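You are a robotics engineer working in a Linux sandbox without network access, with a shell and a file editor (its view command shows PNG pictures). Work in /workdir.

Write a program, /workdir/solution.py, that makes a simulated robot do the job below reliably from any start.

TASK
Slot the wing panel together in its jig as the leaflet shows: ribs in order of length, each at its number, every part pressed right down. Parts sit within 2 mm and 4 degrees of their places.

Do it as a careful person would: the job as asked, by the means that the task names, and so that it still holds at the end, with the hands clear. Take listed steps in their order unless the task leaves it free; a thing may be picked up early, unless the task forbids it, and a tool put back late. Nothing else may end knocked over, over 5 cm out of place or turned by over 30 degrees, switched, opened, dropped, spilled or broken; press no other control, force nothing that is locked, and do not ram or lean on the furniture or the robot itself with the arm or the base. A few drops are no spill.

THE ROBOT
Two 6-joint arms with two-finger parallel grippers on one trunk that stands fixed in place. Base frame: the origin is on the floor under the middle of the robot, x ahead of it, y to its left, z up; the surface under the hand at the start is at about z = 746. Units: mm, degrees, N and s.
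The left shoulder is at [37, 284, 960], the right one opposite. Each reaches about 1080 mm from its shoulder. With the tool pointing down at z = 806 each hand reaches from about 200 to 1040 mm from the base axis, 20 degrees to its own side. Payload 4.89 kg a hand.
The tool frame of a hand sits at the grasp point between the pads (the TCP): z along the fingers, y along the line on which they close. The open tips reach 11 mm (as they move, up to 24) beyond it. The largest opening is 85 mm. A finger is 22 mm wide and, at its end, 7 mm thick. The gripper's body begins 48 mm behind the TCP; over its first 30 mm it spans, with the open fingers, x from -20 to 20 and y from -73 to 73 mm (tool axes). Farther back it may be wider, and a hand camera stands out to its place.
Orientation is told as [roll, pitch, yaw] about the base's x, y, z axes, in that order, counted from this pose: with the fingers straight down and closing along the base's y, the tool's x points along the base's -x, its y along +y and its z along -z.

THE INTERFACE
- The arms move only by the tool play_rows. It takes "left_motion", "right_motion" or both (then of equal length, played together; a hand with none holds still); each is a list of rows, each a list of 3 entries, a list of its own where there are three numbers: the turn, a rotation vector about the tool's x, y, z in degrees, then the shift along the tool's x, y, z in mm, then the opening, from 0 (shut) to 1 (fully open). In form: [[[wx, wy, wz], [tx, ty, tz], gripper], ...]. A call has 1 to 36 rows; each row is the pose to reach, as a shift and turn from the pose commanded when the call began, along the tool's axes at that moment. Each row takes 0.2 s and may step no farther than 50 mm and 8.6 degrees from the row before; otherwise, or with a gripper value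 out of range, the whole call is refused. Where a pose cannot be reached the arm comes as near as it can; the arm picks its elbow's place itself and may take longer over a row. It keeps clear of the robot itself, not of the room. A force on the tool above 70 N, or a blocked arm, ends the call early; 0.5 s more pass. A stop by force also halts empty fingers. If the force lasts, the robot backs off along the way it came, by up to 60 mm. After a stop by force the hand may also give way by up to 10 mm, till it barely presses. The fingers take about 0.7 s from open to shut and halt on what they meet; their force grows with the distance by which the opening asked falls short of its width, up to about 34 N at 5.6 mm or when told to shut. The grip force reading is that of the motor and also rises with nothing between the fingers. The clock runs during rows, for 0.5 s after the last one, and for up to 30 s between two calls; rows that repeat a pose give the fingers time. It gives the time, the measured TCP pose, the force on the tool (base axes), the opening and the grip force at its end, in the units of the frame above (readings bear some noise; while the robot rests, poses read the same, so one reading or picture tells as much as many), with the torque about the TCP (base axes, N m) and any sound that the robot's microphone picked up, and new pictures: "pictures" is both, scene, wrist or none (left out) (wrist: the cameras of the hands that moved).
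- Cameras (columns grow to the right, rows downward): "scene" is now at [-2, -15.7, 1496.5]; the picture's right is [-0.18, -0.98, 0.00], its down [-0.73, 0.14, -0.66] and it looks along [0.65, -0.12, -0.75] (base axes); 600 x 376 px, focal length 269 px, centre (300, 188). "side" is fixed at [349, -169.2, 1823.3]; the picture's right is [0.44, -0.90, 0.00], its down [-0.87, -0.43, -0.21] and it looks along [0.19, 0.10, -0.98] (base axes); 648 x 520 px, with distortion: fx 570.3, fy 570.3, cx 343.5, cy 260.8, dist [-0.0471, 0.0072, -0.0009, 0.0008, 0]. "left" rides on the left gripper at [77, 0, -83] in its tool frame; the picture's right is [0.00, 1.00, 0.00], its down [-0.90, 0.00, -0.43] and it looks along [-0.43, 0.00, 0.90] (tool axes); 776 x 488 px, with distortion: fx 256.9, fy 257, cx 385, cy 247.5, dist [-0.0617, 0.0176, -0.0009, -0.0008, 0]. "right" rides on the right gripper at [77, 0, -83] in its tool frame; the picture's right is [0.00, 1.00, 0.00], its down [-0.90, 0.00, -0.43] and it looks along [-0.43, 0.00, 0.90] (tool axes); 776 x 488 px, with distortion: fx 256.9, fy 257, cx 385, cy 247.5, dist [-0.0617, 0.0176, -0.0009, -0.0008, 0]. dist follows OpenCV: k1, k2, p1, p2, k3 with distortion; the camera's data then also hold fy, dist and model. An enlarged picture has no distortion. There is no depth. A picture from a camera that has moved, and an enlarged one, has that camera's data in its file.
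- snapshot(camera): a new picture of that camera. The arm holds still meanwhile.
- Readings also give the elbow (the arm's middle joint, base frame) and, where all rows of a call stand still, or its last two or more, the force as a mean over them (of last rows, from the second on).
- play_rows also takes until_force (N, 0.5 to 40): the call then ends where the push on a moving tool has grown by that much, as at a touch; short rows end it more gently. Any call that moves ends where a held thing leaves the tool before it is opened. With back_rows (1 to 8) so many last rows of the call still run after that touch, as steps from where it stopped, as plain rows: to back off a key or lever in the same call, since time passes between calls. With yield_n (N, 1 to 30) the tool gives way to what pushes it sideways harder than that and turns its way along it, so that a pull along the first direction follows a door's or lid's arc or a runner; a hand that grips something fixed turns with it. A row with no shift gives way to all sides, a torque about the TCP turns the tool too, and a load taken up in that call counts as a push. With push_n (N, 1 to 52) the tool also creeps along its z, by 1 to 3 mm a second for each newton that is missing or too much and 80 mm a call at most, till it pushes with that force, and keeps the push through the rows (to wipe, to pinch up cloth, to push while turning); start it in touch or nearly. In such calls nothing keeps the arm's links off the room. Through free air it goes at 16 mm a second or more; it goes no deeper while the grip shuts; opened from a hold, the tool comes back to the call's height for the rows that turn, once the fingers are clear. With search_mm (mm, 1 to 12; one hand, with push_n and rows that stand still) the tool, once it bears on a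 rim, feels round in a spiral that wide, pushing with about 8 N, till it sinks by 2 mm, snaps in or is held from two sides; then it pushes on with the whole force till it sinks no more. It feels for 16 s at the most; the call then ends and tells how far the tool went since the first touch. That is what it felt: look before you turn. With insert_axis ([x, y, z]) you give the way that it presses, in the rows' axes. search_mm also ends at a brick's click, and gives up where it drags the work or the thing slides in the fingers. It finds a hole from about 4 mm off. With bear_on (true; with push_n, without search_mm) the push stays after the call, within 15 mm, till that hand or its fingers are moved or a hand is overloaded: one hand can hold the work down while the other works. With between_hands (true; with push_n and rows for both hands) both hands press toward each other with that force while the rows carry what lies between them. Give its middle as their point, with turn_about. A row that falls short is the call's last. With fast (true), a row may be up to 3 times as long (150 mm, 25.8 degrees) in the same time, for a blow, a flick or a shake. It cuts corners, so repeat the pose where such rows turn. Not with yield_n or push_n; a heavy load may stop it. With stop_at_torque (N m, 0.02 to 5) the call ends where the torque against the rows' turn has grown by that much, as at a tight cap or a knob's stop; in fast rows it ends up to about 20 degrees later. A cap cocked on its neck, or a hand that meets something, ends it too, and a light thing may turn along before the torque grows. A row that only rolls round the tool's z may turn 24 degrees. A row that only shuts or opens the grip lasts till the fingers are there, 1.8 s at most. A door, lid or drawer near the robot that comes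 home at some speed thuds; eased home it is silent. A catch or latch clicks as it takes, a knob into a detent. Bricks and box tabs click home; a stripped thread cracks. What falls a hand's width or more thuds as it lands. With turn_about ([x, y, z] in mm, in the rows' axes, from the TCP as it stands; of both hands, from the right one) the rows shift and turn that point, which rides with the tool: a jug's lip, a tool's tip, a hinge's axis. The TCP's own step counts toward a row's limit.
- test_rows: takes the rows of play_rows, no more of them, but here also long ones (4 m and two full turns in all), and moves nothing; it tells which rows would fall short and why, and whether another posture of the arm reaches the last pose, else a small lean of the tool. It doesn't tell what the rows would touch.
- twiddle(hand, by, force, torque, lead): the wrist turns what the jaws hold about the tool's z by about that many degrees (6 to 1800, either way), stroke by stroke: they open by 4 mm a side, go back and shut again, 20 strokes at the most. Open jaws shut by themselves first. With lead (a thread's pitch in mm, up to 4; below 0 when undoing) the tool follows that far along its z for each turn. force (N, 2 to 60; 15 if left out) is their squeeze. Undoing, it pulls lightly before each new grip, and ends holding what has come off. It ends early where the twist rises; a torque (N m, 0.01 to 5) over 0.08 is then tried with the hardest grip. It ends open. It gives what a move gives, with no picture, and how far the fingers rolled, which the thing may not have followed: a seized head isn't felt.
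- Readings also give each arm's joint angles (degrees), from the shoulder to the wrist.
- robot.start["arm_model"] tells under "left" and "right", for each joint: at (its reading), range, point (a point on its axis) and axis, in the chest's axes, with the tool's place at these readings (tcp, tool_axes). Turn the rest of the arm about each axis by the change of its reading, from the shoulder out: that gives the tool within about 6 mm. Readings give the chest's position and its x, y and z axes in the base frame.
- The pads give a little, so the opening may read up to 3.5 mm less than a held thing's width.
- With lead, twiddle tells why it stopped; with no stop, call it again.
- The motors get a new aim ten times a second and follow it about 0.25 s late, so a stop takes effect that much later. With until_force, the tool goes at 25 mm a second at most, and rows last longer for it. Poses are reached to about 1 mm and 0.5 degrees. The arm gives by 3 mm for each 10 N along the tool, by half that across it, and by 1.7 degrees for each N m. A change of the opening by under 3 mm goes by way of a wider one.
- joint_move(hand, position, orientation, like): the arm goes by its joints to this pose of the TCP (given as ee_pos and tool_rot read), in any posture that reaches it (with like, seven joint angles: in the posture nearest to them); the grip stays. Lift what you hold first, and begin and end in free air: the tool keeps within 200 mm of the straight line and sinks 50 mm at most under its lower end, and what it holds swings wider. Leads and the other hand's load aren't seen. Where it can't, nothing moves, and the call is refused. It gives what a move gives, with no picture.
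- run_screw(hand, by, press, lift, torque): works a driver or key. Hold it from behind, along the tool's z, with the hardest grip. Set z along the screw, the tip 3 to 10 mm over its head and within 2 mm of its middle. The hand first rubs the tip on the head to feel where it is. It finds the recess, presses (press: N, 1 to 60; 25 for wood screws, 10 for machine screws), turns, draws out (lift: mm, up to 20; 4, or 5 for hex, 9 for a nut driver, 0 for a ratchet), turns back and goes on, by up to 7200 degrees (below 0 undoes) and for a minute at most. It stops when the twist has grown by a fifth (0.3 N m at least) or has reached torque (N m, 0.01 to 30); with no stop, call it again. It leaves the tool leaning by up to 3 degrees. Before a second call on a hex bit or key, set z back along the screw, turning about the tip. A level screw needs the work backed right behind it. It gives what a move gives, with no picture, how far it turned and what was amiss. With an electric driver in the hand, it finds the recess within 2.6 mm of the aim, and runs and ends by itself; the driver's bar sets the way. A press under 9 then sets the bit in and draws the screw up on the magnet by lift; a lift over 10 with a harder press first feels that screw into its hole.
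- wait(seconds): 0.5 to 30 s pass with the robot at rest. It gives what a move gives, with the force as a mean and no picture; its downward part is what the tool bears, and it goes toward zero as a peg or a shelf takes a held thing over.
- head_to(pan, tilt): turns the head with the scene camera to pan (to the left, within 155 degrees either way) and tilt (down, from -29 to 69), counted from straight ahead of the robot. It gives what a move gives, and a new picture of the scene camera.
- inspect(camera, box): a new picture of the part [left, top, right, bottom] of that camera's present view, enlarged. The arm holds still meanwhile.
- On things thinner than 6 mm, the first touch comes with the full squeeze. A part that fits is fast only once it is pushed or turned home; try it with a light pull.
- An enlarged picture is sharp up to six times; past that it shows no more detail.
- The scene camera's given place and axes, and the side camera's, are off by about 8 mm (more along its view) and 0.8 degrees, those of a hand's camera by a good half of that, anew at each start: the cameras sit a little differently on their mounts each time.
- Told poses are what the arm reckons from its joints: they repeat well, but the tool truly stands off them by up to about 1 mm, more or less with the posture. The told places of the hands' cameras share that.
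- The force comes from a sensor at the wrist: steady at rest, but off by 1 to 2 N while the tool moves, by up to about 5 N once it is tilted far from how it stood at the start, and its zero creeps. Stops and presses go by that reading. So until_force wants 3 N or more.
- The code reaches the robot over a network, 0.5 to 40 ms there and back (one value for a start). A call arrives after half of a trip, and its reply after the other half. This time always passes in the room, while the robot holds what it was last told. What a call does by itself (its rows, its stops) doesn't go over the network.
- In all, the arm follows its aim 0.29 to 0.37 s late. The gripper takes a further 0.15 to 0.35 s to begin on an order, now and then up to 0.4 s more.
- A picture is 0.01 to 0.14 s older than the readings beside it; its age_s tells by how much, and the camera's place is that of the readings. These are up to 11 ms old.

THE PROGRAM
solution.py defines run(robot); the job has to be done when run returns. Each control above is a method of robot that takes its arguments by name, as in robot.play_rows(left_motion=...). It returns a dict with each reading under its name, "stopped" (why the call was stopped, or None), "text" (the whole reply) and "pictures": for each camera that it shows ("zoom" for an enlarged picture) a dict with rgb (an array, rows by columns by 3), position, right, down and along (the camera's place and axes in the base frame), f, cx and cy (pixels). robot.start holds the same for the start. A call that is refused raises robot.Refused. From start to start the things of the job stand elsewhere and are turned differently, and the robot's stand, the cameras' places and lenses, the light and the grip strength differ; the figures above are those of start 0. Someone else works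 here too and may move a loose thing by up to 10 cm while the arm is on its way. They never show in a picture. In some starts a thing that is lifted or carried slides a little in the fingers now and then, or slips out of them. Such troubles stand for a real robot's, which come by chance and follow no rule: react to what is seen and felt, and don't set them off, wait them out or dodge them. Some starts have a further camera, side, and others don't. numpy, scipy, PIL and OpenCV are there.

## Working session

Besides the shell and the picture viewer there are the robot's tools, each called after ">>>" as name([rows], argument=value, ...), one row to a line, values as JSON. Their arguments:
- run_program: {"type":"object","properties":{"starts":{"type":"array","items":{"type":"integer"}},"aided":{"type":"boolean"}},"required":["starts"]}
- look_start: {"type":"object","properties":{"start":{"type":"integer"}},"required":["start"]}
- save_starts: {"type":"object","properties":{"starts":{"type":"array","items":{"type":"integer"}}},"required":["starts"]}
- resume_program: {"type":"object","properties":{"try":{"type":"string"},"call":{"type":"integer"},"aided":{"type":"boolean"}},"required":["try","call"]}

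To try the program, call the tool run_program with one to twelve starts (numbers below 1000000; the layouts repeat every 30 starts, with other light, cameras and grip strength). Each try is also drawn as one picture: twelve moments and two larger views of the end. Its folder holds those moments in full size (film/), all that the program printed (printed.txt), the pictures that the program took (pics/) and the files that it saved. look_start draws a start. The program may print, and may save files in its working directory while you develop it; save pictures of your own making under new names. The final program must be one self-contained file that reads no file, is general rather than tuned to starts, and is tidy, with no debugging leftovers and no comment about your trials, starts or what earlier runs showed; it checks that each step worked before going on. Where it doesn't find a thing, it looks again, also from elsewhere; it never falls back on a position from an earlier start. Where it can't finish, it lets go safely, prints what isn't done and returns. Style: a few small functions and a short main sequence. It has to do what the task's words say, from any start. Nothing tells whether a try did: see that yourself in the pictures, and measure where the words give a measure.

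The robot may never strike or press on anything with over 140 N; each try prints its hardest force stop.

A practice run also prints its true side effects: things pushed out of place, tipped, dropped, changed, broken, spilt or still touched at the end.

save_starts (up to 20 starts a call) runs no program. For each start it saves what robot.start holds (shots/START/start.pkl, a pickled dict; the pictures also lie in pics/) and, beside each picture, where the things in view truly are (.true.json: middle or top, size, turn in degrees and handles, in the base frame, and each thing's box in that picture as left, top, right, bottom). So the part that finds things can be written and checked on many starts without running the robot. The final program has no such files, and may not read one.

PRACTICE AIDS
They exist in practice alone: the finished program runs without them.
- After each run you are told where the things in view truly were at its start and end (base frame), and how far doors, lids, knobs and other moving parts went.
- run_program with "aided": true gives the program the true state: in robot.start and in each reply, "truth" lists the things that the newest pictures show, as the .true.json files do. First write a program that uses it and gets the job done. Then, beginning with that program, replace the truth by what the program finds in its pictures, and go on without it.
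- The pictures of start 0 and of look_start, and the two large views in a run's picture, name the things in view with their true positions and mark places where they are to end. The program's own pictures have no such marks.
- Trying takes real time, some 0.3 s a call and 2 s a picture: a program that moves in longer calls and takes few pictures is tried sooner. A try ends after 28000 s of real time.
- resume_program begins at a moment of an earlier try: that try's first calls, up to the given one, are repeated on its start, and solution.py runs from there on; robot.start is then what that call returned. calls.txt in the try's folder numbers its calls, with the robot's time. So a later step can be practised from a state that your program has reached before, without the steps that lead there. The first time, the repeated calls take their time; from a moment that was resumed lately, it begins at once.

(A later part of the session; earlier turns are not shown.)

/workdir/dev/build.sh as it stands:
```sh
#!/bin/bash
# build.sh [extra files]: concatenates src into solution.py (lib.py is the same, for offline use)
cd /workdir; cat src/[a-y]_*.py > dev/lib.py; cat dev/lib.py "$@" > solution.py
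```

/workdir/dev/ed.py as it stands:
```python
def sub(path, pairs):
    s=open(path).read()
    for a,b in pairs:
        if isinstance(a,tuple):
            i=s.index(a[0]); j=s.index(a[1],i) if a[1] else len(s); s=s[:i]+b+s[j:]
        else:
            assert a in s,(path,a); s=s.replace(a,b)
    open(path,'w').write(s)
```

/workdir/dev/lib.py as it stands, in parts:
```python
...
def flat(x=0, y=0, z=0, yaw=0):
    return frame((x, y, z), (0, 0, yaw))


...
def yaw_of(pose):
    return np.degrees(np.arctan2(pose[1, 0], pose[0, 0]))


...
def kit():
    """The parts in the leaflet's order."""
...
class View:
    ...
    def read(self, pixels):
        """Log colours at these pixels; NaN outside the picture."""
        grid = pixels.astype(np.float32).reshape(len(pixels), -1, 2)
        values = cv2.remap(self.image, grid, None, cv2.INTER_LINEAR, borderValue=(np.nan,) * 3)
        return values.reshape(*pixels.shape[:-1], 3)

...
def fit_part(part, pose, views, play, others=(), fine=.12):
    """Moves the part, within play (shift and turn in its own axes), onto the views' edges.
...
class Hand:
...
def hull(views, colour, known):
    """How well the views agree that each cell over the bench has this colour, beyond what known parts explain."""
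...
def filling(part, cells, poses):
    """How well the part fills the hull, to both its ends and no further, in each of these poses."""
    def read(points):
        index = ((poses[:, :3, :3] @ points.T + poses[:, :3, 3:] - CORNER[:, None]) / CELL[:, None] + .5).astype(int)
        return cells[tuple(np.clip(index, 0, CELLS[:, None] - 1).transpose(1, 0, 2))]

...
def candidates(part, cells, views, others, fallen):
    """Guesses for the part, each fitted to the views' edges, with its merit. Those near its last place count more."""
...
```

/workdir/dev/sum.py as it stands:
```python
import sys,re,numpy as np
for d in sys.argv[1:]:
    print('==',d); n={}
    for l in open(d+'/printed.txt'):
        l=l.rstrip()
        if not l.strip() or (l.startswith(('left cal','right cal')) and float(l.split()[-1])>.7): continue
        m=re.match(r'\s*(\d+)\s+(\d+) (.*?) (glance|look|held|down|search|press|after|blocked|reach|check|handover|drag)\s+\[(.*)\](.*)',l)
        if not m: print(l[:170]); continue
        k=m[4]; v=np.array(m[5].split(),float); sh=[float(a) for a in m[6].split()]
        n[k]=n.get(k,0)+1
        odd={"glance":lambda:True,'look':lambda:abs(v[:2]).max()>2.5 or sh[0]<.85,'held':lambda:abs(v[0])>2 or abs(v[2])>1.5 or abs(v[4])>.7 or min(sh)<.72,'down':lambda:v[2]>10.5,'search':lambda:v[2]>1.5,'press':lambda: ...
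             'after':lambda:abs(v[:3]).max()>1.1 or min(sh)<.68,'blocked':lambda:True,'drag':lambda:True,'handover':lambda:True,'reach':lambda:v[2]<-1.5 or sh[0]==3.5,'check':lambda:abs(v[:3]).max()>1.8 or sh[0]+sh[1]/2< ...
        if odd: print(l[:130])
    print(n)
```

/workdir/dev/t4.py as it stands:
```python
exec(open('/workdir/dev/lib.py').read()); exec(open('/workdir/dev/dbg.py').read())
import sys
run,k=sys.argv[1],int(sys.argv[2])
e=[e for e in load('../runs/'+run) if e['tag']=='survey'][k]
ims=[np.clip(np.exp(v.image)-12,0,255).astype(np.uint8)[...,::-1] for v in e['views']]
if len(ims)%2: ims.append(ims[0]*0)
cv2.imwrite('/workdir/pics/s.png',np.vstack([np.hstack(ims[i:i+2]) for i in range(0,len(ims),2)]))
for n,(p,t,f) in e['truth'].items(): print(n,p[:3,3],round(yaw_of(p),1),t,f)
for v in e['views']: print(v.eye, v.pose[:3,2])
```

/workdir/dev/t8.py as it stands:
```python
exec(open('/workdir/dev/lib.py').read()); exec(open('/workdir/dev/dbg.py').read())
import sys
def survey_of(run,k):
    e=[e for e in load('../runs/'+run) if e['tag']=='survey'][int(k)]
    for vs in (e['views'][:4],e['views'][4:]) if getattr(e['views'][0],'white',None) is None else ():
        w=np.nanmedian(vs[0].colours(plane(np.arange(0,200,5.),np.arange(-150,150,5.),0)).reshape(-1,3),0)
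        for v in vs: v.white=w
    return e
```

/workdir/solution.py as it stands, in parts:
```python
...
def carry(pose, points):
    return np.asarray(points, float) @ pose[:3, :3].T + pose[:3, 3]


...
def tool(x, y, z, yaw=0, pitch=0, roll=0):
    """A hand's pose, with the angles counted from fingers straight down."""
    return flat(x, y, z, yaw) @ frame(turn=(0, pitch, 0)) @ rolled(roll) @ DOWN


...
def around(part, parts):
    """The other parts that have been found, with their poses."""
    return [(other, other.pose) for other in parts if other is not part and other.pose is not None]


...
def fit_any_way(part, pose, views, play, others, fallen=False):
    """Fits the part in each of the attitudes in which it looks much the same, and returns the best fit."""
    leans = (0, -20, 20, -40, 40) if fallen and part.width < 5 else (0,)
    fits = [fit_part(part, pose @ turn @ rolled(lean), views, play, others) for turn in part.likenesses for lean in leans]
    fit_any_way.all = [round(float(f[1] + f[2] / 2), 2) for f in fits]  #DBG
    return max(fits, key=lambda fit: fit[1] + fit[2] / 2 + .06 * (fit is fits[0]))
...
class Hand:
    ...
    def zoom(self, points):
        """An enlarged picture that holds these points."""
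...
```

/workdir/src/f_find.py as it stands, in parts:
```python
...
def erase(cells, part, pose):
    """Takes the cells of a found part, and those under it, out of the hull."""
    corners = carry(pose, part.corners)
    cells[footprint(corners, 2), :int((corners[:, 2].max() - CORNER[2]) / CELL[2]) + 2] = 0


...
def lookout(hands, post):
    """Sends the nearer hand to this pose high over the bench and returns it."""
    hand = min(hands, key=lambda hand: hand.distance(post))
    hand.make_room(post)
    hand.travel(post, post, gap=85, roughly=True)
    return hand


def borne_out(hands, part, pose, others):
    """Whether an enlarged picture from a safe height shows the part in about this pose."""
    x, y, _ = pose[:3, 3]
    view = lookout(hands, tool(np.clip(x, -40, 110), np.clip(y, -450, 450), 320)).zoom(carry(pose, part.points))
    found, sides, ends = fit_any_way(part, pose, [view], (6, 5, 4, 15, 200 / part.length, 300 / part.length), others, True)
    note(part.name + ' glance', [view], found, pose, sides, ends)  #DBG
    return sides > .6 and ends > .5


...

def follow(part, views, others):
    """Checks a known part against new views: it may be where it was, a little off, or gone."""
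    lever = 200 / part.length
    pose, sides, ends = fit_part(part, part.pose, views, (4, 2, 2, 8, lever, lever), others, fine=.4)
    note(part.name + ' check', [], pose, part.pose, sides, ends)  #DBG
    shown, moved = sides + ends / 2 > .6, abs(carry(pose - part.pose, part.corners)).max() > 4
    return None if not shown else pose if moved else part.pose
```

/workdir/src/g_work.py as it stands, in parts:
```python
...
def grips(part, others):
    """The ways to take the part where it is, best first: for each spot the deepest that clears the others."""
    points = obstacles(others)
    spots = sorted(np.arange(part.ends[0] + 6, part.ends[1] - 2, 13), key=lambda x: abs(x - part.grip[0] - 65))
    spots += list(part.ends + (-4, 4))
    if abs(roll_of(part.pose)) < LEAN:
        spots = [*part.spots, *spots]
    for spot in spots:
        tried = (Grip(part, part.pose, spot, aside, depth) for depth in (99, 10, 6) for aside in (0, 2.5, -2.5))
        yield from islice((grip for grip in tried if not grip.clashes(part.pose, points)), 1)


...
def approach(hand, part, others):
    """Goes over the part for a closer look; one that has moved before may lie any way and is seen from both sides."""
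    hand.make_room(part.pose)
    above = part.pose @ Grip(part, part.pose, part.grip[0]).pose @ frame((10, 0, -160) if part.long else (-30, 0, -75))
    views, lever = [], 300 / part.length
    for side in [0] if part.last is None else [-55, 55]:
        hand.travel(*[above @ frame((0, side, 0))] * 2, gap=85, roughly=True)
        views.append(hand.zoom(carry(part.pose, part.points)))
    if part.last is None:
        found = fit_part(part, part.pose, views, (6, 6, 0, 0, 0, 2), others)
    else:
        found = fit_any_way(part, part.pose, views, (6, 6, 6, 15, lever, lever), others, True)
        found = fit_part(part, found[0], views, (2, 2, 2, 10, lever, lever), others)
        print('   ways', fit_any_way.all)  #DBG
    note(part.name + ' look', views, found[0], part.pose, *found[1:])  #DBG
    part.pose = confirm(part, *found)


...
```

```bash
cd /workdir; python dev/sum.py runs/029_start5; grep -v " check " runs/029_start5/printed.txt | cut -c1-150 | grep -A3 -B3 "anew" | head -70
```

```text
== runs/029_start5
 780  1684 rib 8 glance           [-0.05 -0.15  0.03 -0.    0.22  0.  ] 0.80 0.82
  FOUND rib 8 1.54 [54.67 95.21 15.7 ] [52.07  5.99  2.88] [55.3  88.43  6.64] (53, [759.0, 788.0])
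   ways [1.21, 1.1, 1.09, 0.59, 0.81]
 784  1689 rib 8 look             [-0.09  0.03  0.    0.23  0.25 -0.09] 0.79 0.82
   [788 t=1696.2] stopped in row 3 (left hand): the held thing left the tool; the commanded pose is now the measured one []
DROP at [55.43 86.78 27.25] from [54.58 95.22 15.73] opening 0.0
the rib 8 slipped out of the fingers
TROUBLE 789 real 776
 806  1741 rib 8 glance           [ 0.   -1.22 -0.61  1.46  0.17  0.53] 0.89 0.71
  FOUND rib 8 1.59 [71.91 81.26 16.02] [-91.57  11.96   3.35] [79.99 84.93 -0.36] (90, [752.0, 778.0])
   ways [1.3, 1.2, 1.29, 0.69, 0.78]
 814  1756 rib 8 drag             [-0.67  0.25 -6.83  0.13  0.    0.21] 59.43 6.00
 815  1759 rib 8 drag             [ 36.61   0.64 -14.19   0.13   0.     0.21]
there was no room to take the rib 8
TROUBLE 816 real 847
 832  1801 rib 8 glance           [ 2.12 -0.13  0.84 -4.6   1.65  1.29] 0.85 0.41
 834  1802 rib 8 glance           [ 1.89  2.91  2.18 22.53  1.01  3.04] 0.88 0.56
  FOUND rib 8 1.32 [67.3  87.64 13.73] [-100.27    6.92    1.34] [75.88 91.96 -0.36] (90, [752.0, 780.0])
   ways [0.94, 0.64, 0.97, 0.62, 0.86]
 839  1813 rib 8 look             [ 1.06 -1.54 -0.04 14.15  0.7   4.31] 0.74 0.54
the rib 8 is no longer where it was
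TROUBLE 839 real 912
 857  1867 rib 8 glance           [-0.09 -1.53  0.14 -2.82  0.01  0.25] 0.86 0.53
  FOUND rib 8 1.70 [67.68 88.19 15.12] [-87.31  12.56   0.71] [75.88 91.96 -0.36] (90, [752.0, 780.0])
   ways [1.18, 1.15, 1.12, 0.84, 0.85]
 862  1876 rib 8 look             [ 0.73 -1.07 -0.22 -1.96 -0.09  0.46] 0.75 0.85
 865  1882 rib 8 drag             [ 0.15 -0.4  -1.6  -0.05 -0.    0.36] 55.09 0.00
 866  1886 rib 8 drag             [54.48 -0.18 -8.83 -0.05 -0.    0.36]
there was no room to take the rib 8
TROUBLE 867 real 992
 885  1938 rib 8 glance           [-0.12 -0.66  0.62  8.72  0.23  1.86] 0.77 1.00
  FOUND rib 8 1.73 [-1.24 90.22 13.65] [-85.8  -13.7   -2.42] [  7.   110.58   0.64] (90, [753.0, 783.0])
   ways [1.09, 1.12, 1.06, 0.87, 0.72]
 890  1948 rib 8 look             [ 0.6  -0.05 -0.04 -4.16  0.04 -0.6 ] 0.67 0.88
 892  1952 rib 8 reach            [-0.31 -0.32  0.64 -0.08 -0.3   0.06] 3.50 22.58 -26.40
the rib 8 has to be taken anew
TROUBLE 894 real 1069
Not in place: rib 8, rib 9, top spar
real 1085 in calls with/without pictures [(53, 69), (83, 209)]
{'check': 65, 'glance': 6, 'look': 7, 'reach': 2, 'drag': 4}
 890  1948 rib 8 look             [ 0.6  -0.05 -0.04 -4.16  0.04 -0.6 ] 0.67 0.88
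 891  1951 rib 8 look             [-0.    0.    0.55 -0.   -0.   -0.  ] 0.89 1.00
 892  1952 rib 8 reach            [-0.31 -0.32  0.64 -0.08 -0.3   0.06] 3.50 22.58 -26.40
the rib 8 has to be taken anew
TROUBLE 894 real 1069
Not in place: rib 8, rib 9, top spar
real 1085 in calls with/without pictures [(53, 69), (83, 209)]
```

```bash
cd /workdir && sed -i 's/spots += list(part.ends + (-4, 4))/spots += [part.ends[1] + 4, part.ends[0] - 4]/' src/g_work.py
dev/build.sh dev/dbg.py; awk 'length>120' src/*.py | wc -l
```

```text
15
```

>>> run_program(starts=[13,49], aided=true)

```text
start 13: the program ran to its end; ended at 683 s after 326 calls; force stops 0; side effects: none; picture: runs/030_start13/film.png
truly, at the start (base frame, mm): wing rib middle [658.0, 263.0, 766.0], turned -90.0 degrees; wing rib middle [640.0, 236.0, 764.0], turned -90.0 degrees; wing rib middle [672.0, 209.0, 767.0], turned -90.0 degrees; wing rib middle [649.0, 182.0, 765.0], turned -90.0 degrees; wing rib middle [636.0, 155.0, 763.0], turned -90.0 degrees; wing rib middle [663.0, 128.0, 766.0], turned -90.0 degrees; wing rib middle [645.0, 101.0, 764.0], turned -90.0 degrees; wing rib middle [667.0, 74.0, 767.0], turned -90.0 degrees; wing rib middle [654.0, 47.0, 765.0], turned -90.0 degrees; main spar middle [710.0, -412.0, 761.0], turned 0.0 degrees; rear spar middle [683.0, -165.0, 758.0], turned -32.0 degrees; top spar middle [710.0, -474.0, 762.0], turned 0.0 degrees; leading edge strip middle [710.0, -507.0, 758.0], turned 0.0 degrees; trailing edge strip middle [710.0, -546.0, 756.0], turned 0.0 degrees; yellow video lead middle [636.0, 370.0, 743.0]; yellow video plug middle [728.0, 345.0, 746.0], turned -90.0 degrees
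truly, at the end (base frame, mm): wing rib middle [662.0, -142.0, 765.0], turned -90.0 degrees; wing rib middle [644.0, -294.0, 764.0], turned -90.0 degrees; wing rib middle [676.0, -28.0, 767.0], turned -90.0 degrees; wing rib middle [653.0, -218.0, 765.0], turned -90.0 degrees; wing rib middle [640.0, -332.0, 763.0], turned -90.0 degrees; wing rib middle [667.0, -104.0, 766.0], turned -90.0 degrees; wing rib middle [649.0, -256.0, 764.0], turned -90.0 degrees; wing rib middle [671.0, -66.0, 767.0], turned -90.0 degrees; wing rib middle [658.0, -180.0, 765.0], turned -90.0 degrees; main spar middle [614.0, -180.0, 761.0], turned -90.0 degrees; rear spar middle [660.0, -180.0, 758.0], turned 90.0 degrees; top spar middle [636.0, -180.0, 773.0], turned -90.0 degrees; leading edge strip middle [585.0, -180.0, 758.0], turned -90.0 degrees; trailing edge strip middle [734.0, -180.0, 756.0], turned -103.0 degrees; red power lead middle [608.0, 525.0, 742.0]; yellow video lead middle [636.0, 370.0, 743.0]

start 49: the program ran to its end; ended at 734 s after 363 calls; force stops 0; side effects: none; picture: runs/030_start49/film.png
truly, at the start (base frame, mm): wing rib middle [659.0, 413.0, 766.0], turned -90.0 degrees; wing rib middle [641.0, 386.0, 764.0], turned -90.0 degrees; wing rib middle [672.0, 359.0, 767.0], turned -90.0 degrees; wing rib middle [650.0, 332.0, 765.0], turned -90.0 degrees; wing rib middle [636.0, 305.0, 763.0], turned -90.0 degrees; wing rib middle [663.0, 278.0, 766.0], turned -90.0 degrees; wing rib middle [645.0, 251.0, 764.0], turned -90.0 degrees; wing rib middle [668.0, 224.0, 767.0], turned -90.0 degrees; wing rib middle [654.0, 197.0, 765.0], turned -90.0 degrees; main spar middle [710.0, -262.0, 761.0], turned 0.0 degrees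; rear spar middle [685.0, -103.0, 758.0], turned -171.0 degrees; top spar middle [710.0, -324.0, 762.0], turned 0.0 degrees; leading edge strip middle [796.0, -465.0, 746.0], turned -172.0 degrees; trailing edge strip middle [710.0, -396.0, 756.0], turned 0.0 degrees; yellow video plug middle [729.0, 495.0, 746.0], turned -90.0 degrees; yellow video lead middle [636.0, 519.0, 743.0]
truly, at the end (base frame, mm): wing rib middle [662.0, 8.0, 765.0], turned -90.0 degrees; wing rib middle [644.0, -144.0, 764.0], turned -90.0 degrees; wing rib middle [675.0, 122.0, 767.0], turned -90.0 degrees; wing rib middle [653.0, -68.0, 765.0], turned -90.0 degrees; wing rib middle [640.0, -182.0, 763.0], turned -90.0 degrees; wing rib middle [666.0, 46.0, 766.0], turned -90.0 degrees; wing rib middle [649.0, -107.0, 764.0], turned -90.0 degrees; wing rib middle [671.0, 84.0, 767.0], turned -90.0 degrees; wing rib middle [658.0, -30.0, 765.0], turned -90.0 degrees; main spar middle [614.0, -30.0, 761.0], turned 90.0 degrees; rear spar middle [660.0, -30.0, 758.0], turned 90.0 degrees; top spar middle [636.0, -29.0, 773.0], turned -90.0 degrees; leading edge strip middle [585.0, -30.0, 758.0], turned -90.0 degrees; trailing edge strip middle [734.0, -30.0, 756.0], turned -103.0 degrees; yellow video lead middle [636.0, 519.0, 743.0]; red power lead middle [608.0, 675.0, 742.0]
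```

```bash
cd /workdir; python dev/sum.py runs/030_start13 runs/030_start49; ls runs | tail -4
```

```text
== runs/030_start13
   ways [1.43, 1.23]
   ways [1.36, 1.35, 1.34, 1.07, 0.92, 1.22, 1.1, 1.09, 1.03, 0.97]
   ways [1.37, 1.2]
   ways [1.5, 0.86, 0.96, 1.23, 1.06, 1.22, 0.97, 1.06]
   ways [1.45, 0.67, 0.73, 0.85]
 231   490 rib 6 after            [ 0.03  0.    1.04  0.25 -0.17  0.32] 0.95 0.62
 242   514 rib 7 held             [ 0.05  0.21 -0.58 -0.05  1.19 -0.17] 0.74 0.92
 271   583 rib 8 after            [-0.03  0.18 -0.33  0.05  1.76  0.19] 0.66 0.80
   ways [1.49, 1.18]
The wing panel is together.
real 889 in calls with/without pictures [(97, 164), (229, 667)]
{'look': 30, 'reach': 15, 'held': 14, 'down': 14, 'press': 14, 'after': 14, 'search': 7, 'check': 14}
== runs/030_start49
  FOUND leading edge 1.90 [ 207.67 -442.12   -5.49] [-114.88   -0.03    8.48] [ 206.62 -435.49  -12.6 ] (0, [740.0, 752.0])
   ways [1.45, 1.24]
   ways [1.24, 1.26, 1.14, 1.15, 0.85, 1.14, 1.16, 1.08, 0.96, 0.88]
  60   159 rear spar look         [ 1.2   0.53 -0.51 -0.64 -0.12 -0.01] 0.80 0.88
   ways [1.43, 1.24]
  79   197 leading edge look      [ 2.61  1.06  0.    0.   -0.    0.15] 0.80 0.53
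the leading edge is no longer where it was
TROUBLE 79 real 256
  96   239 leading edge glance    [-0.36  5.56  5.86 88.03 -0.13 -0.18] 1.00 1.00
  FOUND leading edge 1.74 [ 207.26 -440.5    -7.31] [-87.     0.08   8.5 ] [ 206.62 -435.49  -12.6 ] (0, [740.0, 752.0])
   ways [1.02, 1.45, 1.19, 1.28, 1.24, 1.24, 0.84, 1.14]
 100   244 leading edge look      [ 0.2   4.95  5.48 86.39  0.1   0.07] 0.97 0.96
 108   261 leading edge held      [ 0.16  0.38 -1.69 -0.15 -0.   -0.07] 0.98 0.91
   ways [1.44, 0.87, 0.99, 1.15, 1.01, 0.63, 0.94, 0.97]
   ways [1.48, 0.74, 0.91, 0.88]
   [162 t=363.0] stopped in row 4 (left hand): the held thing left the tool; the commanded pose is now the measured one []
DROP at [ 41.55 254.08  44.7 ] from [ 41.65 254.28   0.  ] opening 0.0
the rib 2 slipped out of the fingers
TROUBLE 163 real 464
  FOUND rib 2 2.26 [ 41.08 254.3    0.  ] [0.   0.   0.08] [ 42.22 253.56  -0.6 ] (0, [752.0, 781.0])
   ways [1.43, 1.43, 1.44, 0.57, 0.62]
 209   457 rib 3 held             [-0.25 -0.45 -0.83 -0.15  2.74 -0.09] 0.87 0.99
 294   600 rib 7 after            [-0.09 -0.4  -0.23  0.    0.09  0.08] 0.80 0.67
 305   624 rib 8 held             [-0.26 -0.64  0.02 -0.3   0.04 -0.08] 0.70 0.85
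 328   664 rib 9 after            [ 0.24 -0.32 -0.12  0.15 -0.    0.12] 0.82 0.67
   ways [1.49, 1.19]
The wing panel is together.
real 940 in calls with/without pictures [(117, 198), (246, 651)]
{'look': 33, 'reach': 16, 'held': 14, 'down': 14, 'search': 4, 'press': 14, 'after': 14, 'check': 40, 'glance': 1}
028_start5
029_start5
030_start13
030_start49
```

View /workdir/runs/030_start49/film.png

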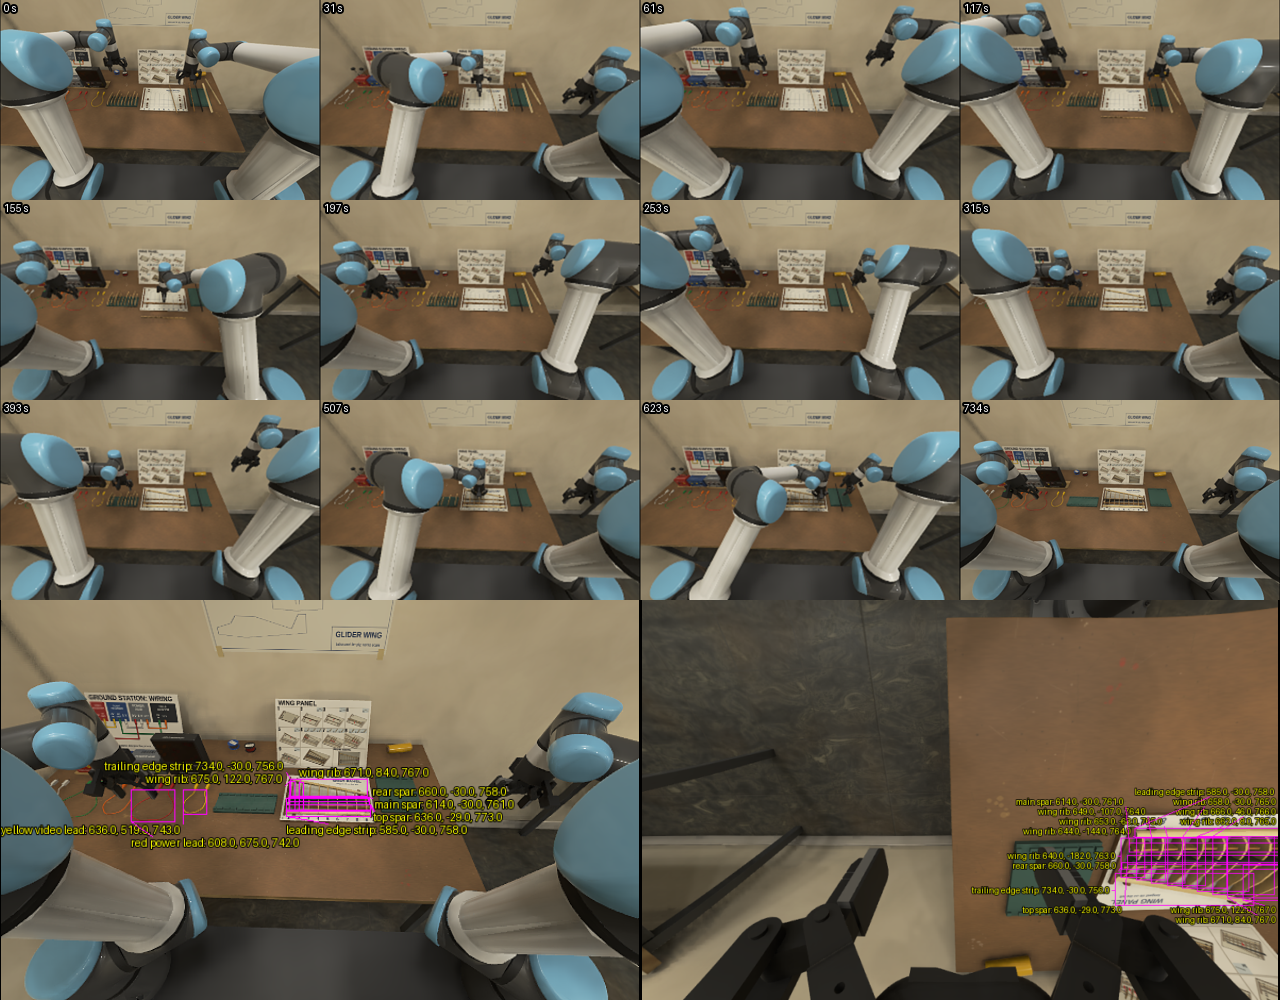

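```bash
cd /workdir; cd dev; cat t9.py; cat > t18.py <<'EOF'
exec(open('/workdir/dev/t8.py').read())
def note(*a): pass
for run in sys.argv[1:]:
    e=survey_of(run,0); parts=kit(); K={p.name:p for p in parts}
    H=hull(e['views'],'wood',[])
    for n in ('leading edge','trailing edge','rear spar','main spar'):
        p=K[n]; T=e['truth'][n][0]
        print(run,n,'true',T[:3,3],round(yaw_of(T)),'fill',filling(p,H,np.array([T,T@flat(yaw=180)])))
        for m,_,P in sorted(candidates(p,H,e['views'],[],False),key=lambda c:-c[0])[:2]:
            print('    %.2f'%m,P[:3,3],round(yaw_of(P)),filling(p,H,P[None]),np.round(fit_part(p,P,e['views'],(1,1,0,0,0,.2),[],fine=.4)[1:],2))
EOF
python t18.py 030_start49 030_start13; python t4.py 030_start49 0 >/dev/null
```

```text
exec(open('/workdir/dev/t8.py').read())
for run in sys.argv[1:]:
  e=survey_of(run,0); t=time.time()
  H={f:hull(e['views'],f) for f in ('wood','black')}; out=[]
  for part in kit():
    T=e['truth'][part.name][0]; good=bad=0
    for m,_,p in candidates(part,H[part.colour],e['views'],[],False):
        d=p6(inv(T)@p); ok=abs(d[:3]).max()<3.5 and (abs(d[5])<3 or part.symmetric)
        if ok: good=max(good,m)
        else: bad=max(bad,m)
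    out.append('%s %.2f/%.2f'%(part.name[:2]+part.name[-1:]*(not part.long),good,bad))
  print(run,'%.0fs'%(time.time()-t),' '.join(out))
030_start49 leading edge true [ 206.62 -435.49  -12.6 ] 8 fill [0.63 0.59]
    1.76 [ 94.77 -69.48   0.  ] 9 [0.68] [0.58 0.59]
    1.74 [ 95.61 -74.61   0.  ] -171 [0.76] [0.58 0.5 ]
030_start49 trailing edge true [ 120.64 -366.46   -0.6 ] 180 fill [0.82 0.71]
    2.14 [ 119.81 -365.88    0.  ] -180 [0.78] [0.82 0.86]
    1.80 [ 120.02 -366.36    0.  ] 0 [0.65] [0.6  0.93]
030_start49 rear spar true [ 95.72 -73.46  -0.6 ] 9 fill [0.8  0.82]
    2.28 [ 94.97 -72.17   0.  ] -171 [1.04] [0.87 0.72]
    2.26 [ 94.98 -72.17   0.  ] 9 [1.03] [0.87 0.72]
030_start49 main spar true [ 120.68 -232.46   -0.6 ] 180 fill [0.78 0.83]
    1.95 [ 119.73 -231.83    0.  ] 0 [0.79] [0.74 0.75]
    1.92 [ 119.74 -231.82    0.  ] -180 [0.75] [0.74 0.75]
030_start13 leading edge true [ 121.35 -327.3     0.62] -180 fill [0.79 0.67]
    1.93 [ 119.88 -327.08    0.  ] -180 [0.82] [0.67 0.79]
    1.63 [94.03 17.72  0.  ] -32 [0.68] [0.47 0.59]
030_start13 trailing edge true [ 121.37 -366.3     0.62] -180 fill [0.78 0.68]
    2.08 [ 120.08 -366.16    0.  ] -180 [0.77] [0.77 0.81]
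    1.73 [ 119.99 -366.31    0.  ] 0 [0.65] [0.51 0.81]
030_start13 rear spar true [94.13 14.68  0.62] 148 fill [0.92 1.01]
    2.14 [92.54 15.41  0.  ] -32 [1.] [0.75 0.7 ]
    2.12 [92.54 15.42  0.  ] 148 [0.95] [0.76 0.7 ]
030_start13 main spar true [ 121.29 -232.3     0.62] -180 fill [0.77 0.85]
    1.99 [ 120.03 -231.98    0.  ] 0 [0.83] [0.74 0.77]
    1.96 [ 120.03 -231.96    0.  ] -180 [0.79] [0.75 0.77]
```

View /workdir/pics/s.png

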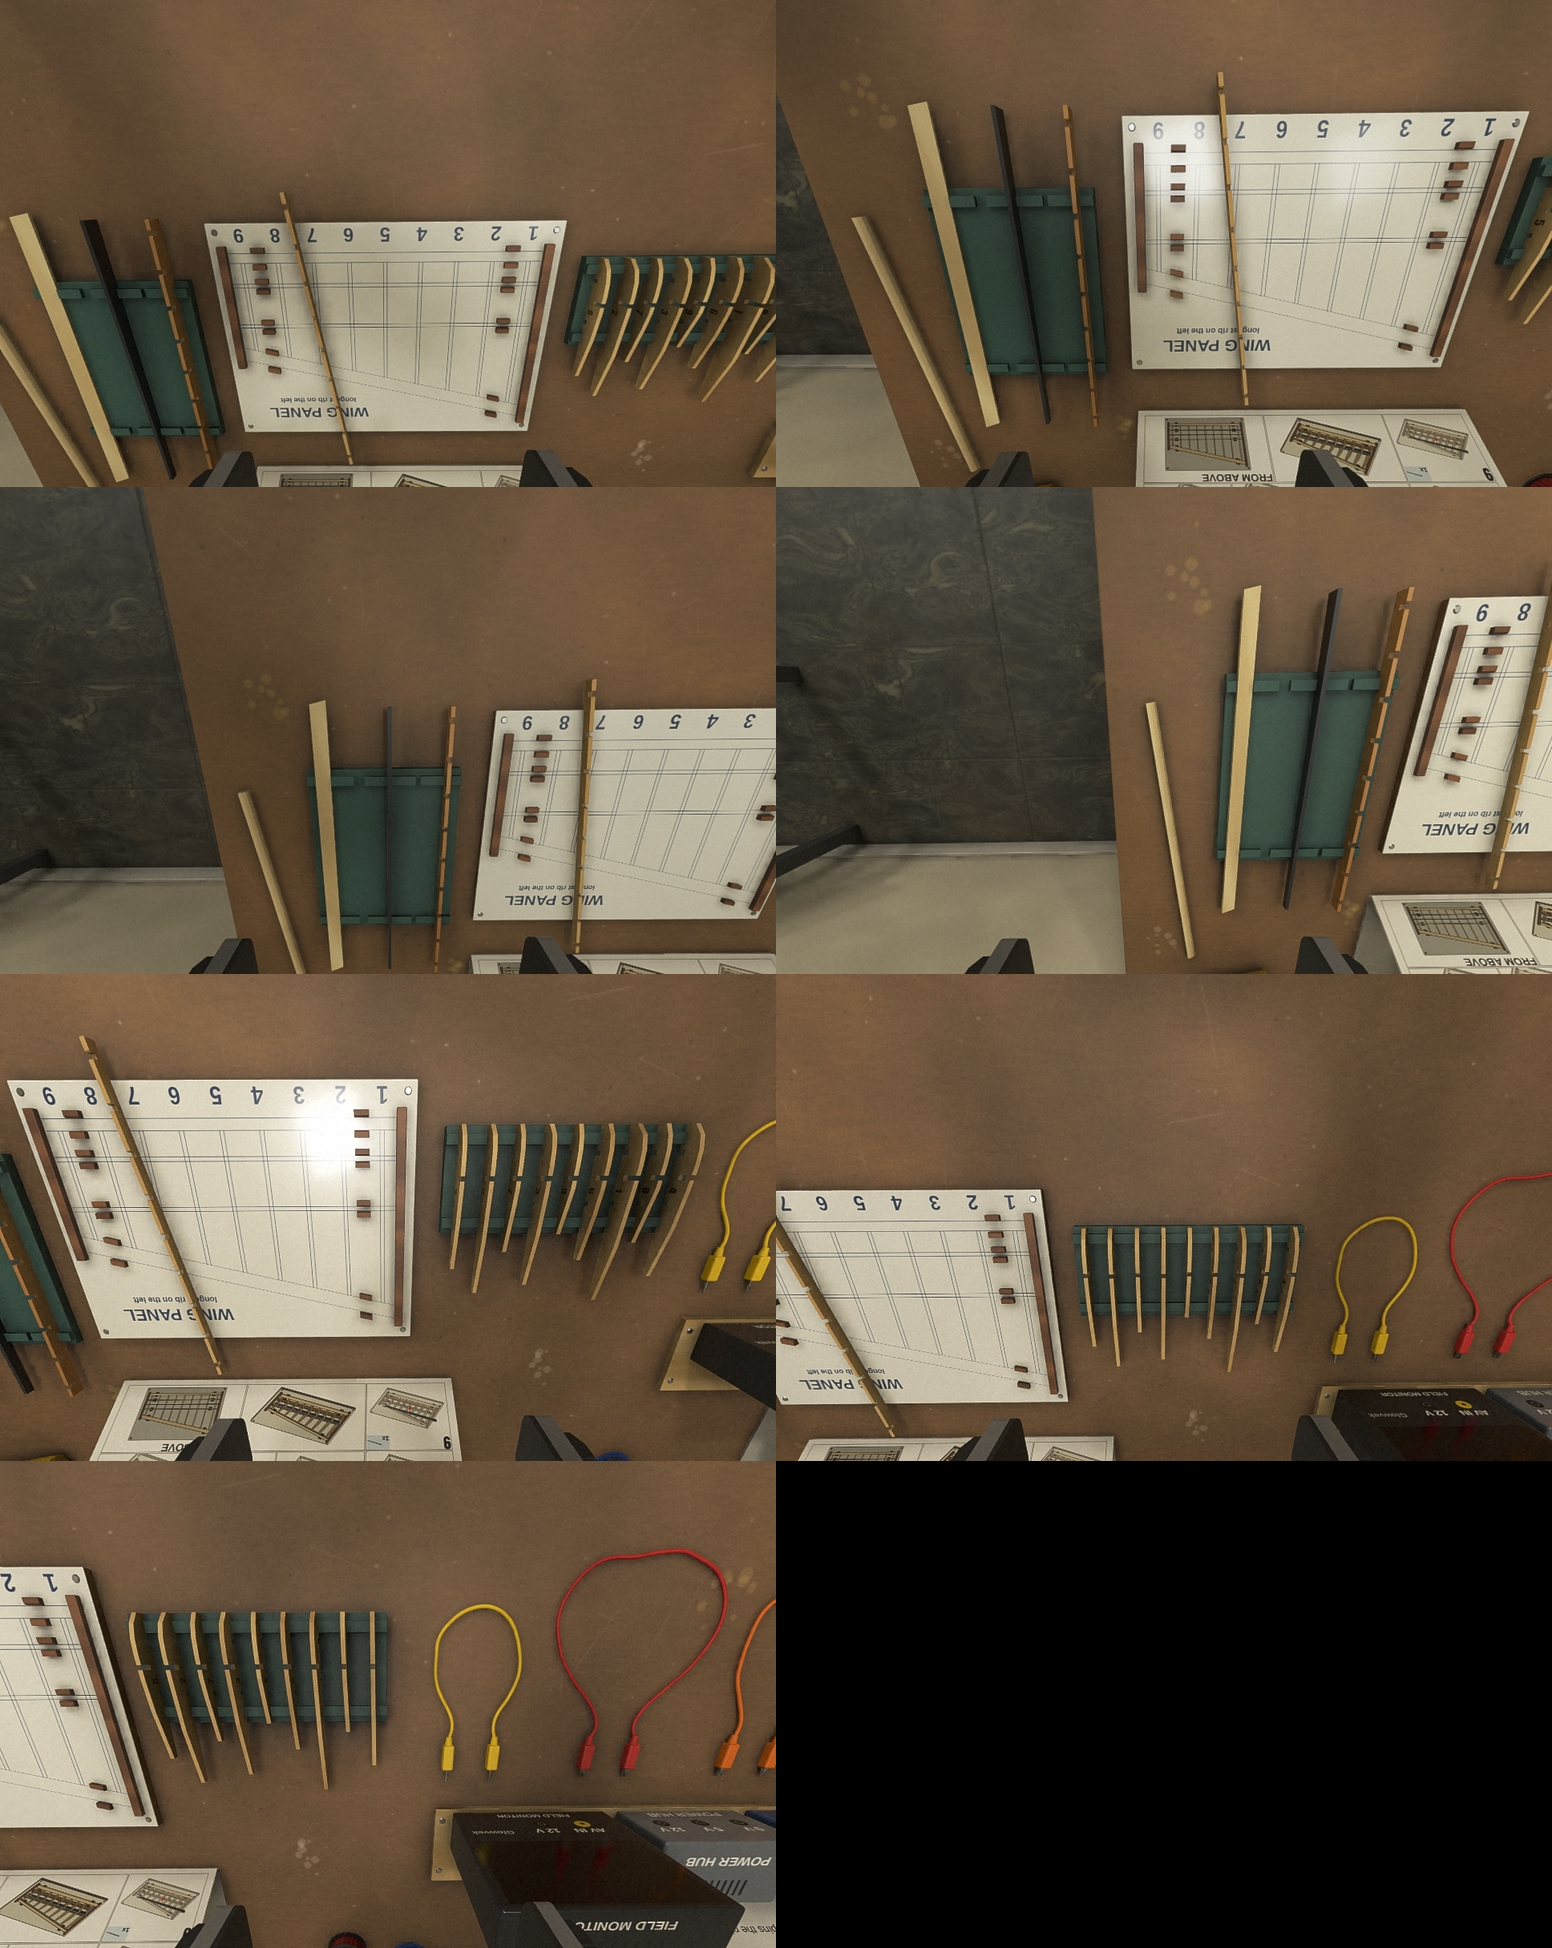

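```bash
cd /workdir && cat > /tmp/e.py <<'EOF'
exec(open('/workdir/dev/ed.py').read())
sub('/workdir/src/f_find.py',[
(('def borne_out','def follow'),'''def glance(hands, part, pose, others):
    """The part's pose, near this one, in an enlarged picture from a safe height; None if it is not there."""
    x, y, _ = pose[:3, 3]
    view = lookout(hands, tool(np.clip(x, -40, 110), np.clip(y, -450, 450), 320)).zoom(carry(pose, part.points))
    lever = 250 / part.length
    found, sides, ends = fit_any_way(part, pose, [view], (6, 5, 4, 15, lever, lever), others, fallen=True)
    note(part.name + ' glance', [view], found, pose, sides, ends)  #DBG
    return found if sides > .6 and ends > .5 else None


def find_parts(hands, parts, views):
    """Gives each part without a pose the best one that the views show: first those that plainly stand upright."""
    for doubtful, needed in ((False, 1.75), (True, 1.15)):
        lost = [part for part in parts if part.pose is None]
        hulls = {colour: hull(views, colour, around(None, parts)) for colour in {part.colour for part in lost}}
        found = [candidate for part in lost for fallen in {False, doubtful}
                 for candidate in candidates(part, hulls[part.colour], views, around(part, parts), fallen)]
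        for merit, part, pose in sorted(found, key=lambda candidate: -candidate[0]):
            if part.pose is None and merit > needed and filling(part, hulls[part.colour], pose[None])[0] > .15:
                part.pose = glance(hands, part, pose, around(part, parts)) if doubtful else pose
                if part.pose is not None:
                    part.last = part.pose if doubtful else part.last
                    part.merit = merit  #DBG
                    erase(hulls[part.colour], part, part.pose)


''')])
sub('/workdir/src/g_work.py',[("(6, 6, 6, 15, lever, lever), others, True)","(6, 6, 6, 15, lever, lever), others, fallen=True)")])
EOF
python /tmp/e.py; dev/build.sh dev/dbg.py; python -c "import ast;ast.parse(open('solution.py').read())"
```

```text
(no output)
```

>>> run_program(starts=[57,46,34], aided=true)

```text
start 57: the program ran to its end; ended at 646 s after 329 calls; force stops 0; side effects: none; picture: runs/031_start57/film.png
truly, at the start (base frame, mm): wing rib middle [608.0, 413.0, 766.0], turned -90.0 degrees; wing rib middle [590.0, 386.0, 764.0], turned -90.0 degrees; wing rib middle [622.0, 359.0, 767.0], turned -90.0 degrees; wing rib middle [599.0, 332.0, 765.0], turned -90.0 degrees; wing rib middle [586.0, 305.0, 763.0], turned -90.0 degrees; wing rib middle [613.0, 278.0, 766.0], turned -90.0 degrees; wing rib middle [595.0, 251.0, 764.0], turned -90.0 degrees; wing rib middle [617.0, 224.0, 767.0], turned -90.0 degrees; wing rib middle [604.0, 197.0, 765.0], turned -90.0 degrees; main spar middle [660.0, -262.0, 761.0], turned 0.0 degrees; rear spar middle [590.0, -78.0, 758.0], turned 155.0 degrees; top spar middle [655.0, -234.0, 750.0], turned 0.0 degrees; leading edge strip middle [718.0, -480.0, 746.0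], turned 10.0 degrees; trailing edge strip middle [660.0, -396.0, 756.0], turned 0.0 degrees; yellow video plug middle [678.0, 495.0, 746.0], turned -90.0 degrees; yellow video lead middle [586.0, 520.0, 743.0]
truly, at the end (base frame, mm): wing rib middle [613.0, 8.0, 765.0], turned -90.0 degrees; wing rib middle [595.0, -144.0, 764.0], turned -90.0 degrees; wing rib middle [626.0, 122.0, 767.0], turned -90.0 degrees; wing rib middle [604.0, -68.0, 765.0], turned -90.0 degrees; wing rib middle [590.0, -182.0, 763.0], turned -90.0 degrees; wing rib middle [617.0, 46.0, 766.0], turned -90.0 degrees; wing rib middle [599.0, -106.0, 764.0], turned -90.0 degrees; wing rib middle [622.0, 84.0, 767.0], turned -90.0 degrees; wing rib middle [608.0, -30.0, 765.0], turned -90.0 degrees; main spar middle [564.0, -30.0, 761.0], turned -90.0 degrees; rear spar middle [610.0, -30.0, 758.0], turned -90.0 degrees; top spar middle [586.0, -30.0, 773.0], turned -90.0 degrees; leading edge strip middle [535.0, -30.0, 758.0], turned -90.0 degrees; trailing edge strip middle [684.0, -30.0, 756.0], turned -103.0 degrees; yellow video lead middle [586.0, 520.0, 743.0]; red power lead middle [558.0, 675.0, 742.0]

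start 46: the program ran to its end; ended at 629 s after 317 calls; force stops 0; side effects: none; picture: runs/031_start46/film.png
truly, at the start (base frame, mm): wing rib middle [609.0, 463.0, 766.0], turned -90.0 degrees; wing rib middle [591.0, 436.0, 764.0], turned -90.0 degrees; wing rib middle [622.0, 409.0, 767.0], turned -90.0 degrees; wing rib middle [600.0, 382.0, 765.0], turned -90.0 degrees; wing rib middle [586.0, 355.0, 763.0], turned -90.0 degrees; wing rib middle [613.0, 328.0, 766.0], turned -90.0 degrees; wing rib middle [595.0, 301.0, 764.0], turned -90.0 degrees; wing rib middle [618.0, 274.0, 767.0], turned -90.0 degrees; wing rib middle [604.0, 247.0, 765.0], turned -90.0 degrees; main spar middle [660.0, -212.0, 761.0], turned 0.0 degrees; rear spar middle [707.0, -177.0, 746.0], turned -1.0 degrees; top spar middle [660.0, -274.0, 762.0], turned 0.0 degrees; leading edge strip middle [660.0, -307.0, 758.0], turned 0.0 degrees; trailing edge strip middle [660.0, -346.0, 756.0], turned 0.0 degrees; yellow video plug middle [679.0, 545.0, 746.0], turned -90.0 degrees; yellow video lead middle [586.0, 569.0, 743.0]
truly, at the end (base frame, mm): wing rib middle [612.0, 58.0, 765.0], turned -90.0 degrees; wing rib middle [594.0, -94.0, 764.0], turned -90.0 degrees; wing rib middle [625.0, 172.0, 767.0], turned -90.0 degrees; wing rib middle [603.0, -18.0, 765.0], turned -90.0 degrees; wing rib middle [590.0, -132.0, 763.0], turned -90.0 degrees; wing rib middle [617.0, 96.0, 766.0], turned -90.0 degrees; wing rib middle [599.0, -56.0, 764.0], turned -90.0 degrees; wing rib middle [621.0, 134.0, 767.0], turned -90.0 degrees; wing rib middle [608.0, 20.0, 765.0], turned -90.0 degrees; main spar middle [564.0, 20.0, 761.0], turned -90.0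 degrees; rear spar middle [610.0, 20.0, 758.0], turned 90.0 degrees; top spar middle [586.0, 21.0, 773.0], turned -90.0 degrees; leading edge strip middle [535.0, 20.0, 758.0], turned -90.0 degrees; trailing edge strip middle [684.0, 19.0, 756.0], turned -103.0 degrees; yellow video lead middle [586.0, 569.0, 743.0]; yellow video plug middle [679.0, 545.0, 746.0], turned -90.0 degrees

start 34: the program ran to its end; ended at 949 s after 500 calls; force stops 0; side effects: none; picture: runs/031_start34/film.png
truly, at the start (base frame, mm): wing rib middle [708.0, 363.0, 766.0], turned -90.0 degrees; wing rib middle [690.0, 336.0, 764.0], turned -90.0 degrees; wing rib middle [722.0, 309.0, 767.0], turned -90.0 degrees; wing rib middle [699.0, 282.0, 765.0], turned -90.0 degrees; wing rib middle [686.0, 255.0, 763.0], turned -90.0 degrees; wing rib middle [713.0, 228.0, 766.0], turned -90.0 degrees; wing rib middle [695.0, 201.0, 764.0], turned -90.0 degrees; wing rib middle [717.0, 174.0, 767.0], turned -90.0 degrees; wing rib middle [704.0, 147.0, 765.0], turned -90.0 degrees; main spar middle [760.0, -312.0, 761.0], turned 0.0 degrees; rear spar middle [646.0, -122.0, 758.0], turned -108.0 degrees; top spar middle [760.0, -374.0, 762.0], turned 0.0 degrees; leading edge strip middle [760.0, -407.0, 758.0], turned 0.0 degrees; trailing edge strip middle [760.0, -446.0, 756.0], turned 0.0 degrees; yellow video lead middle [686.0, 470.0, 743.0]; yellow video plug middle [778.0, 445.0, 746.0], turned -90.0 degrees
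truly, at the end (base frame, mm): wing rib middle [713.0, -42.0, 765.0], turned -90.0 degrees; wing rib middle [694.0, -194.0, 764.0], turned -90.0 degrees; wing rib middle [726.0, 72.0, 767.0], turned -90.0 degrees; wing rib middle [703.0, -118.0, 765.0], turned -90.0 degrees; wing rib middle [690.0, -232.0, 763.0], turned -90.0 degrees; wing rib middle [717.0, -4.0, 766.0], turned -90.0 degrees; wing rib middle [699.0, -156.0, 764.0], turned -90.0 degrees; wing rib middle [721.0, 34.0, 767.0], turned -90.0 degrees; wing rib middle [708.0, -80.0, 765.0], turned -90.0 degrees; main spar middle [664.0, -80.0, 761.0], turned -90.0 degrees; rear spar middle [710.0, -80.0, 758.0], turned 90.0 degrees; top spar middle [686.0, -79.0, 773.0], turned -90.0 degrees; leading edge strip middle [635.0, -80.0, 758.0], turned -90.0 degrees; trailing edge strip middle [784.0, -80.0, 756.0], turned -103.0 degrees; red power lead middle [658.0, 625.0, 742.0]; yellow video lead middle [686.0, 470.0, 743.0]
```

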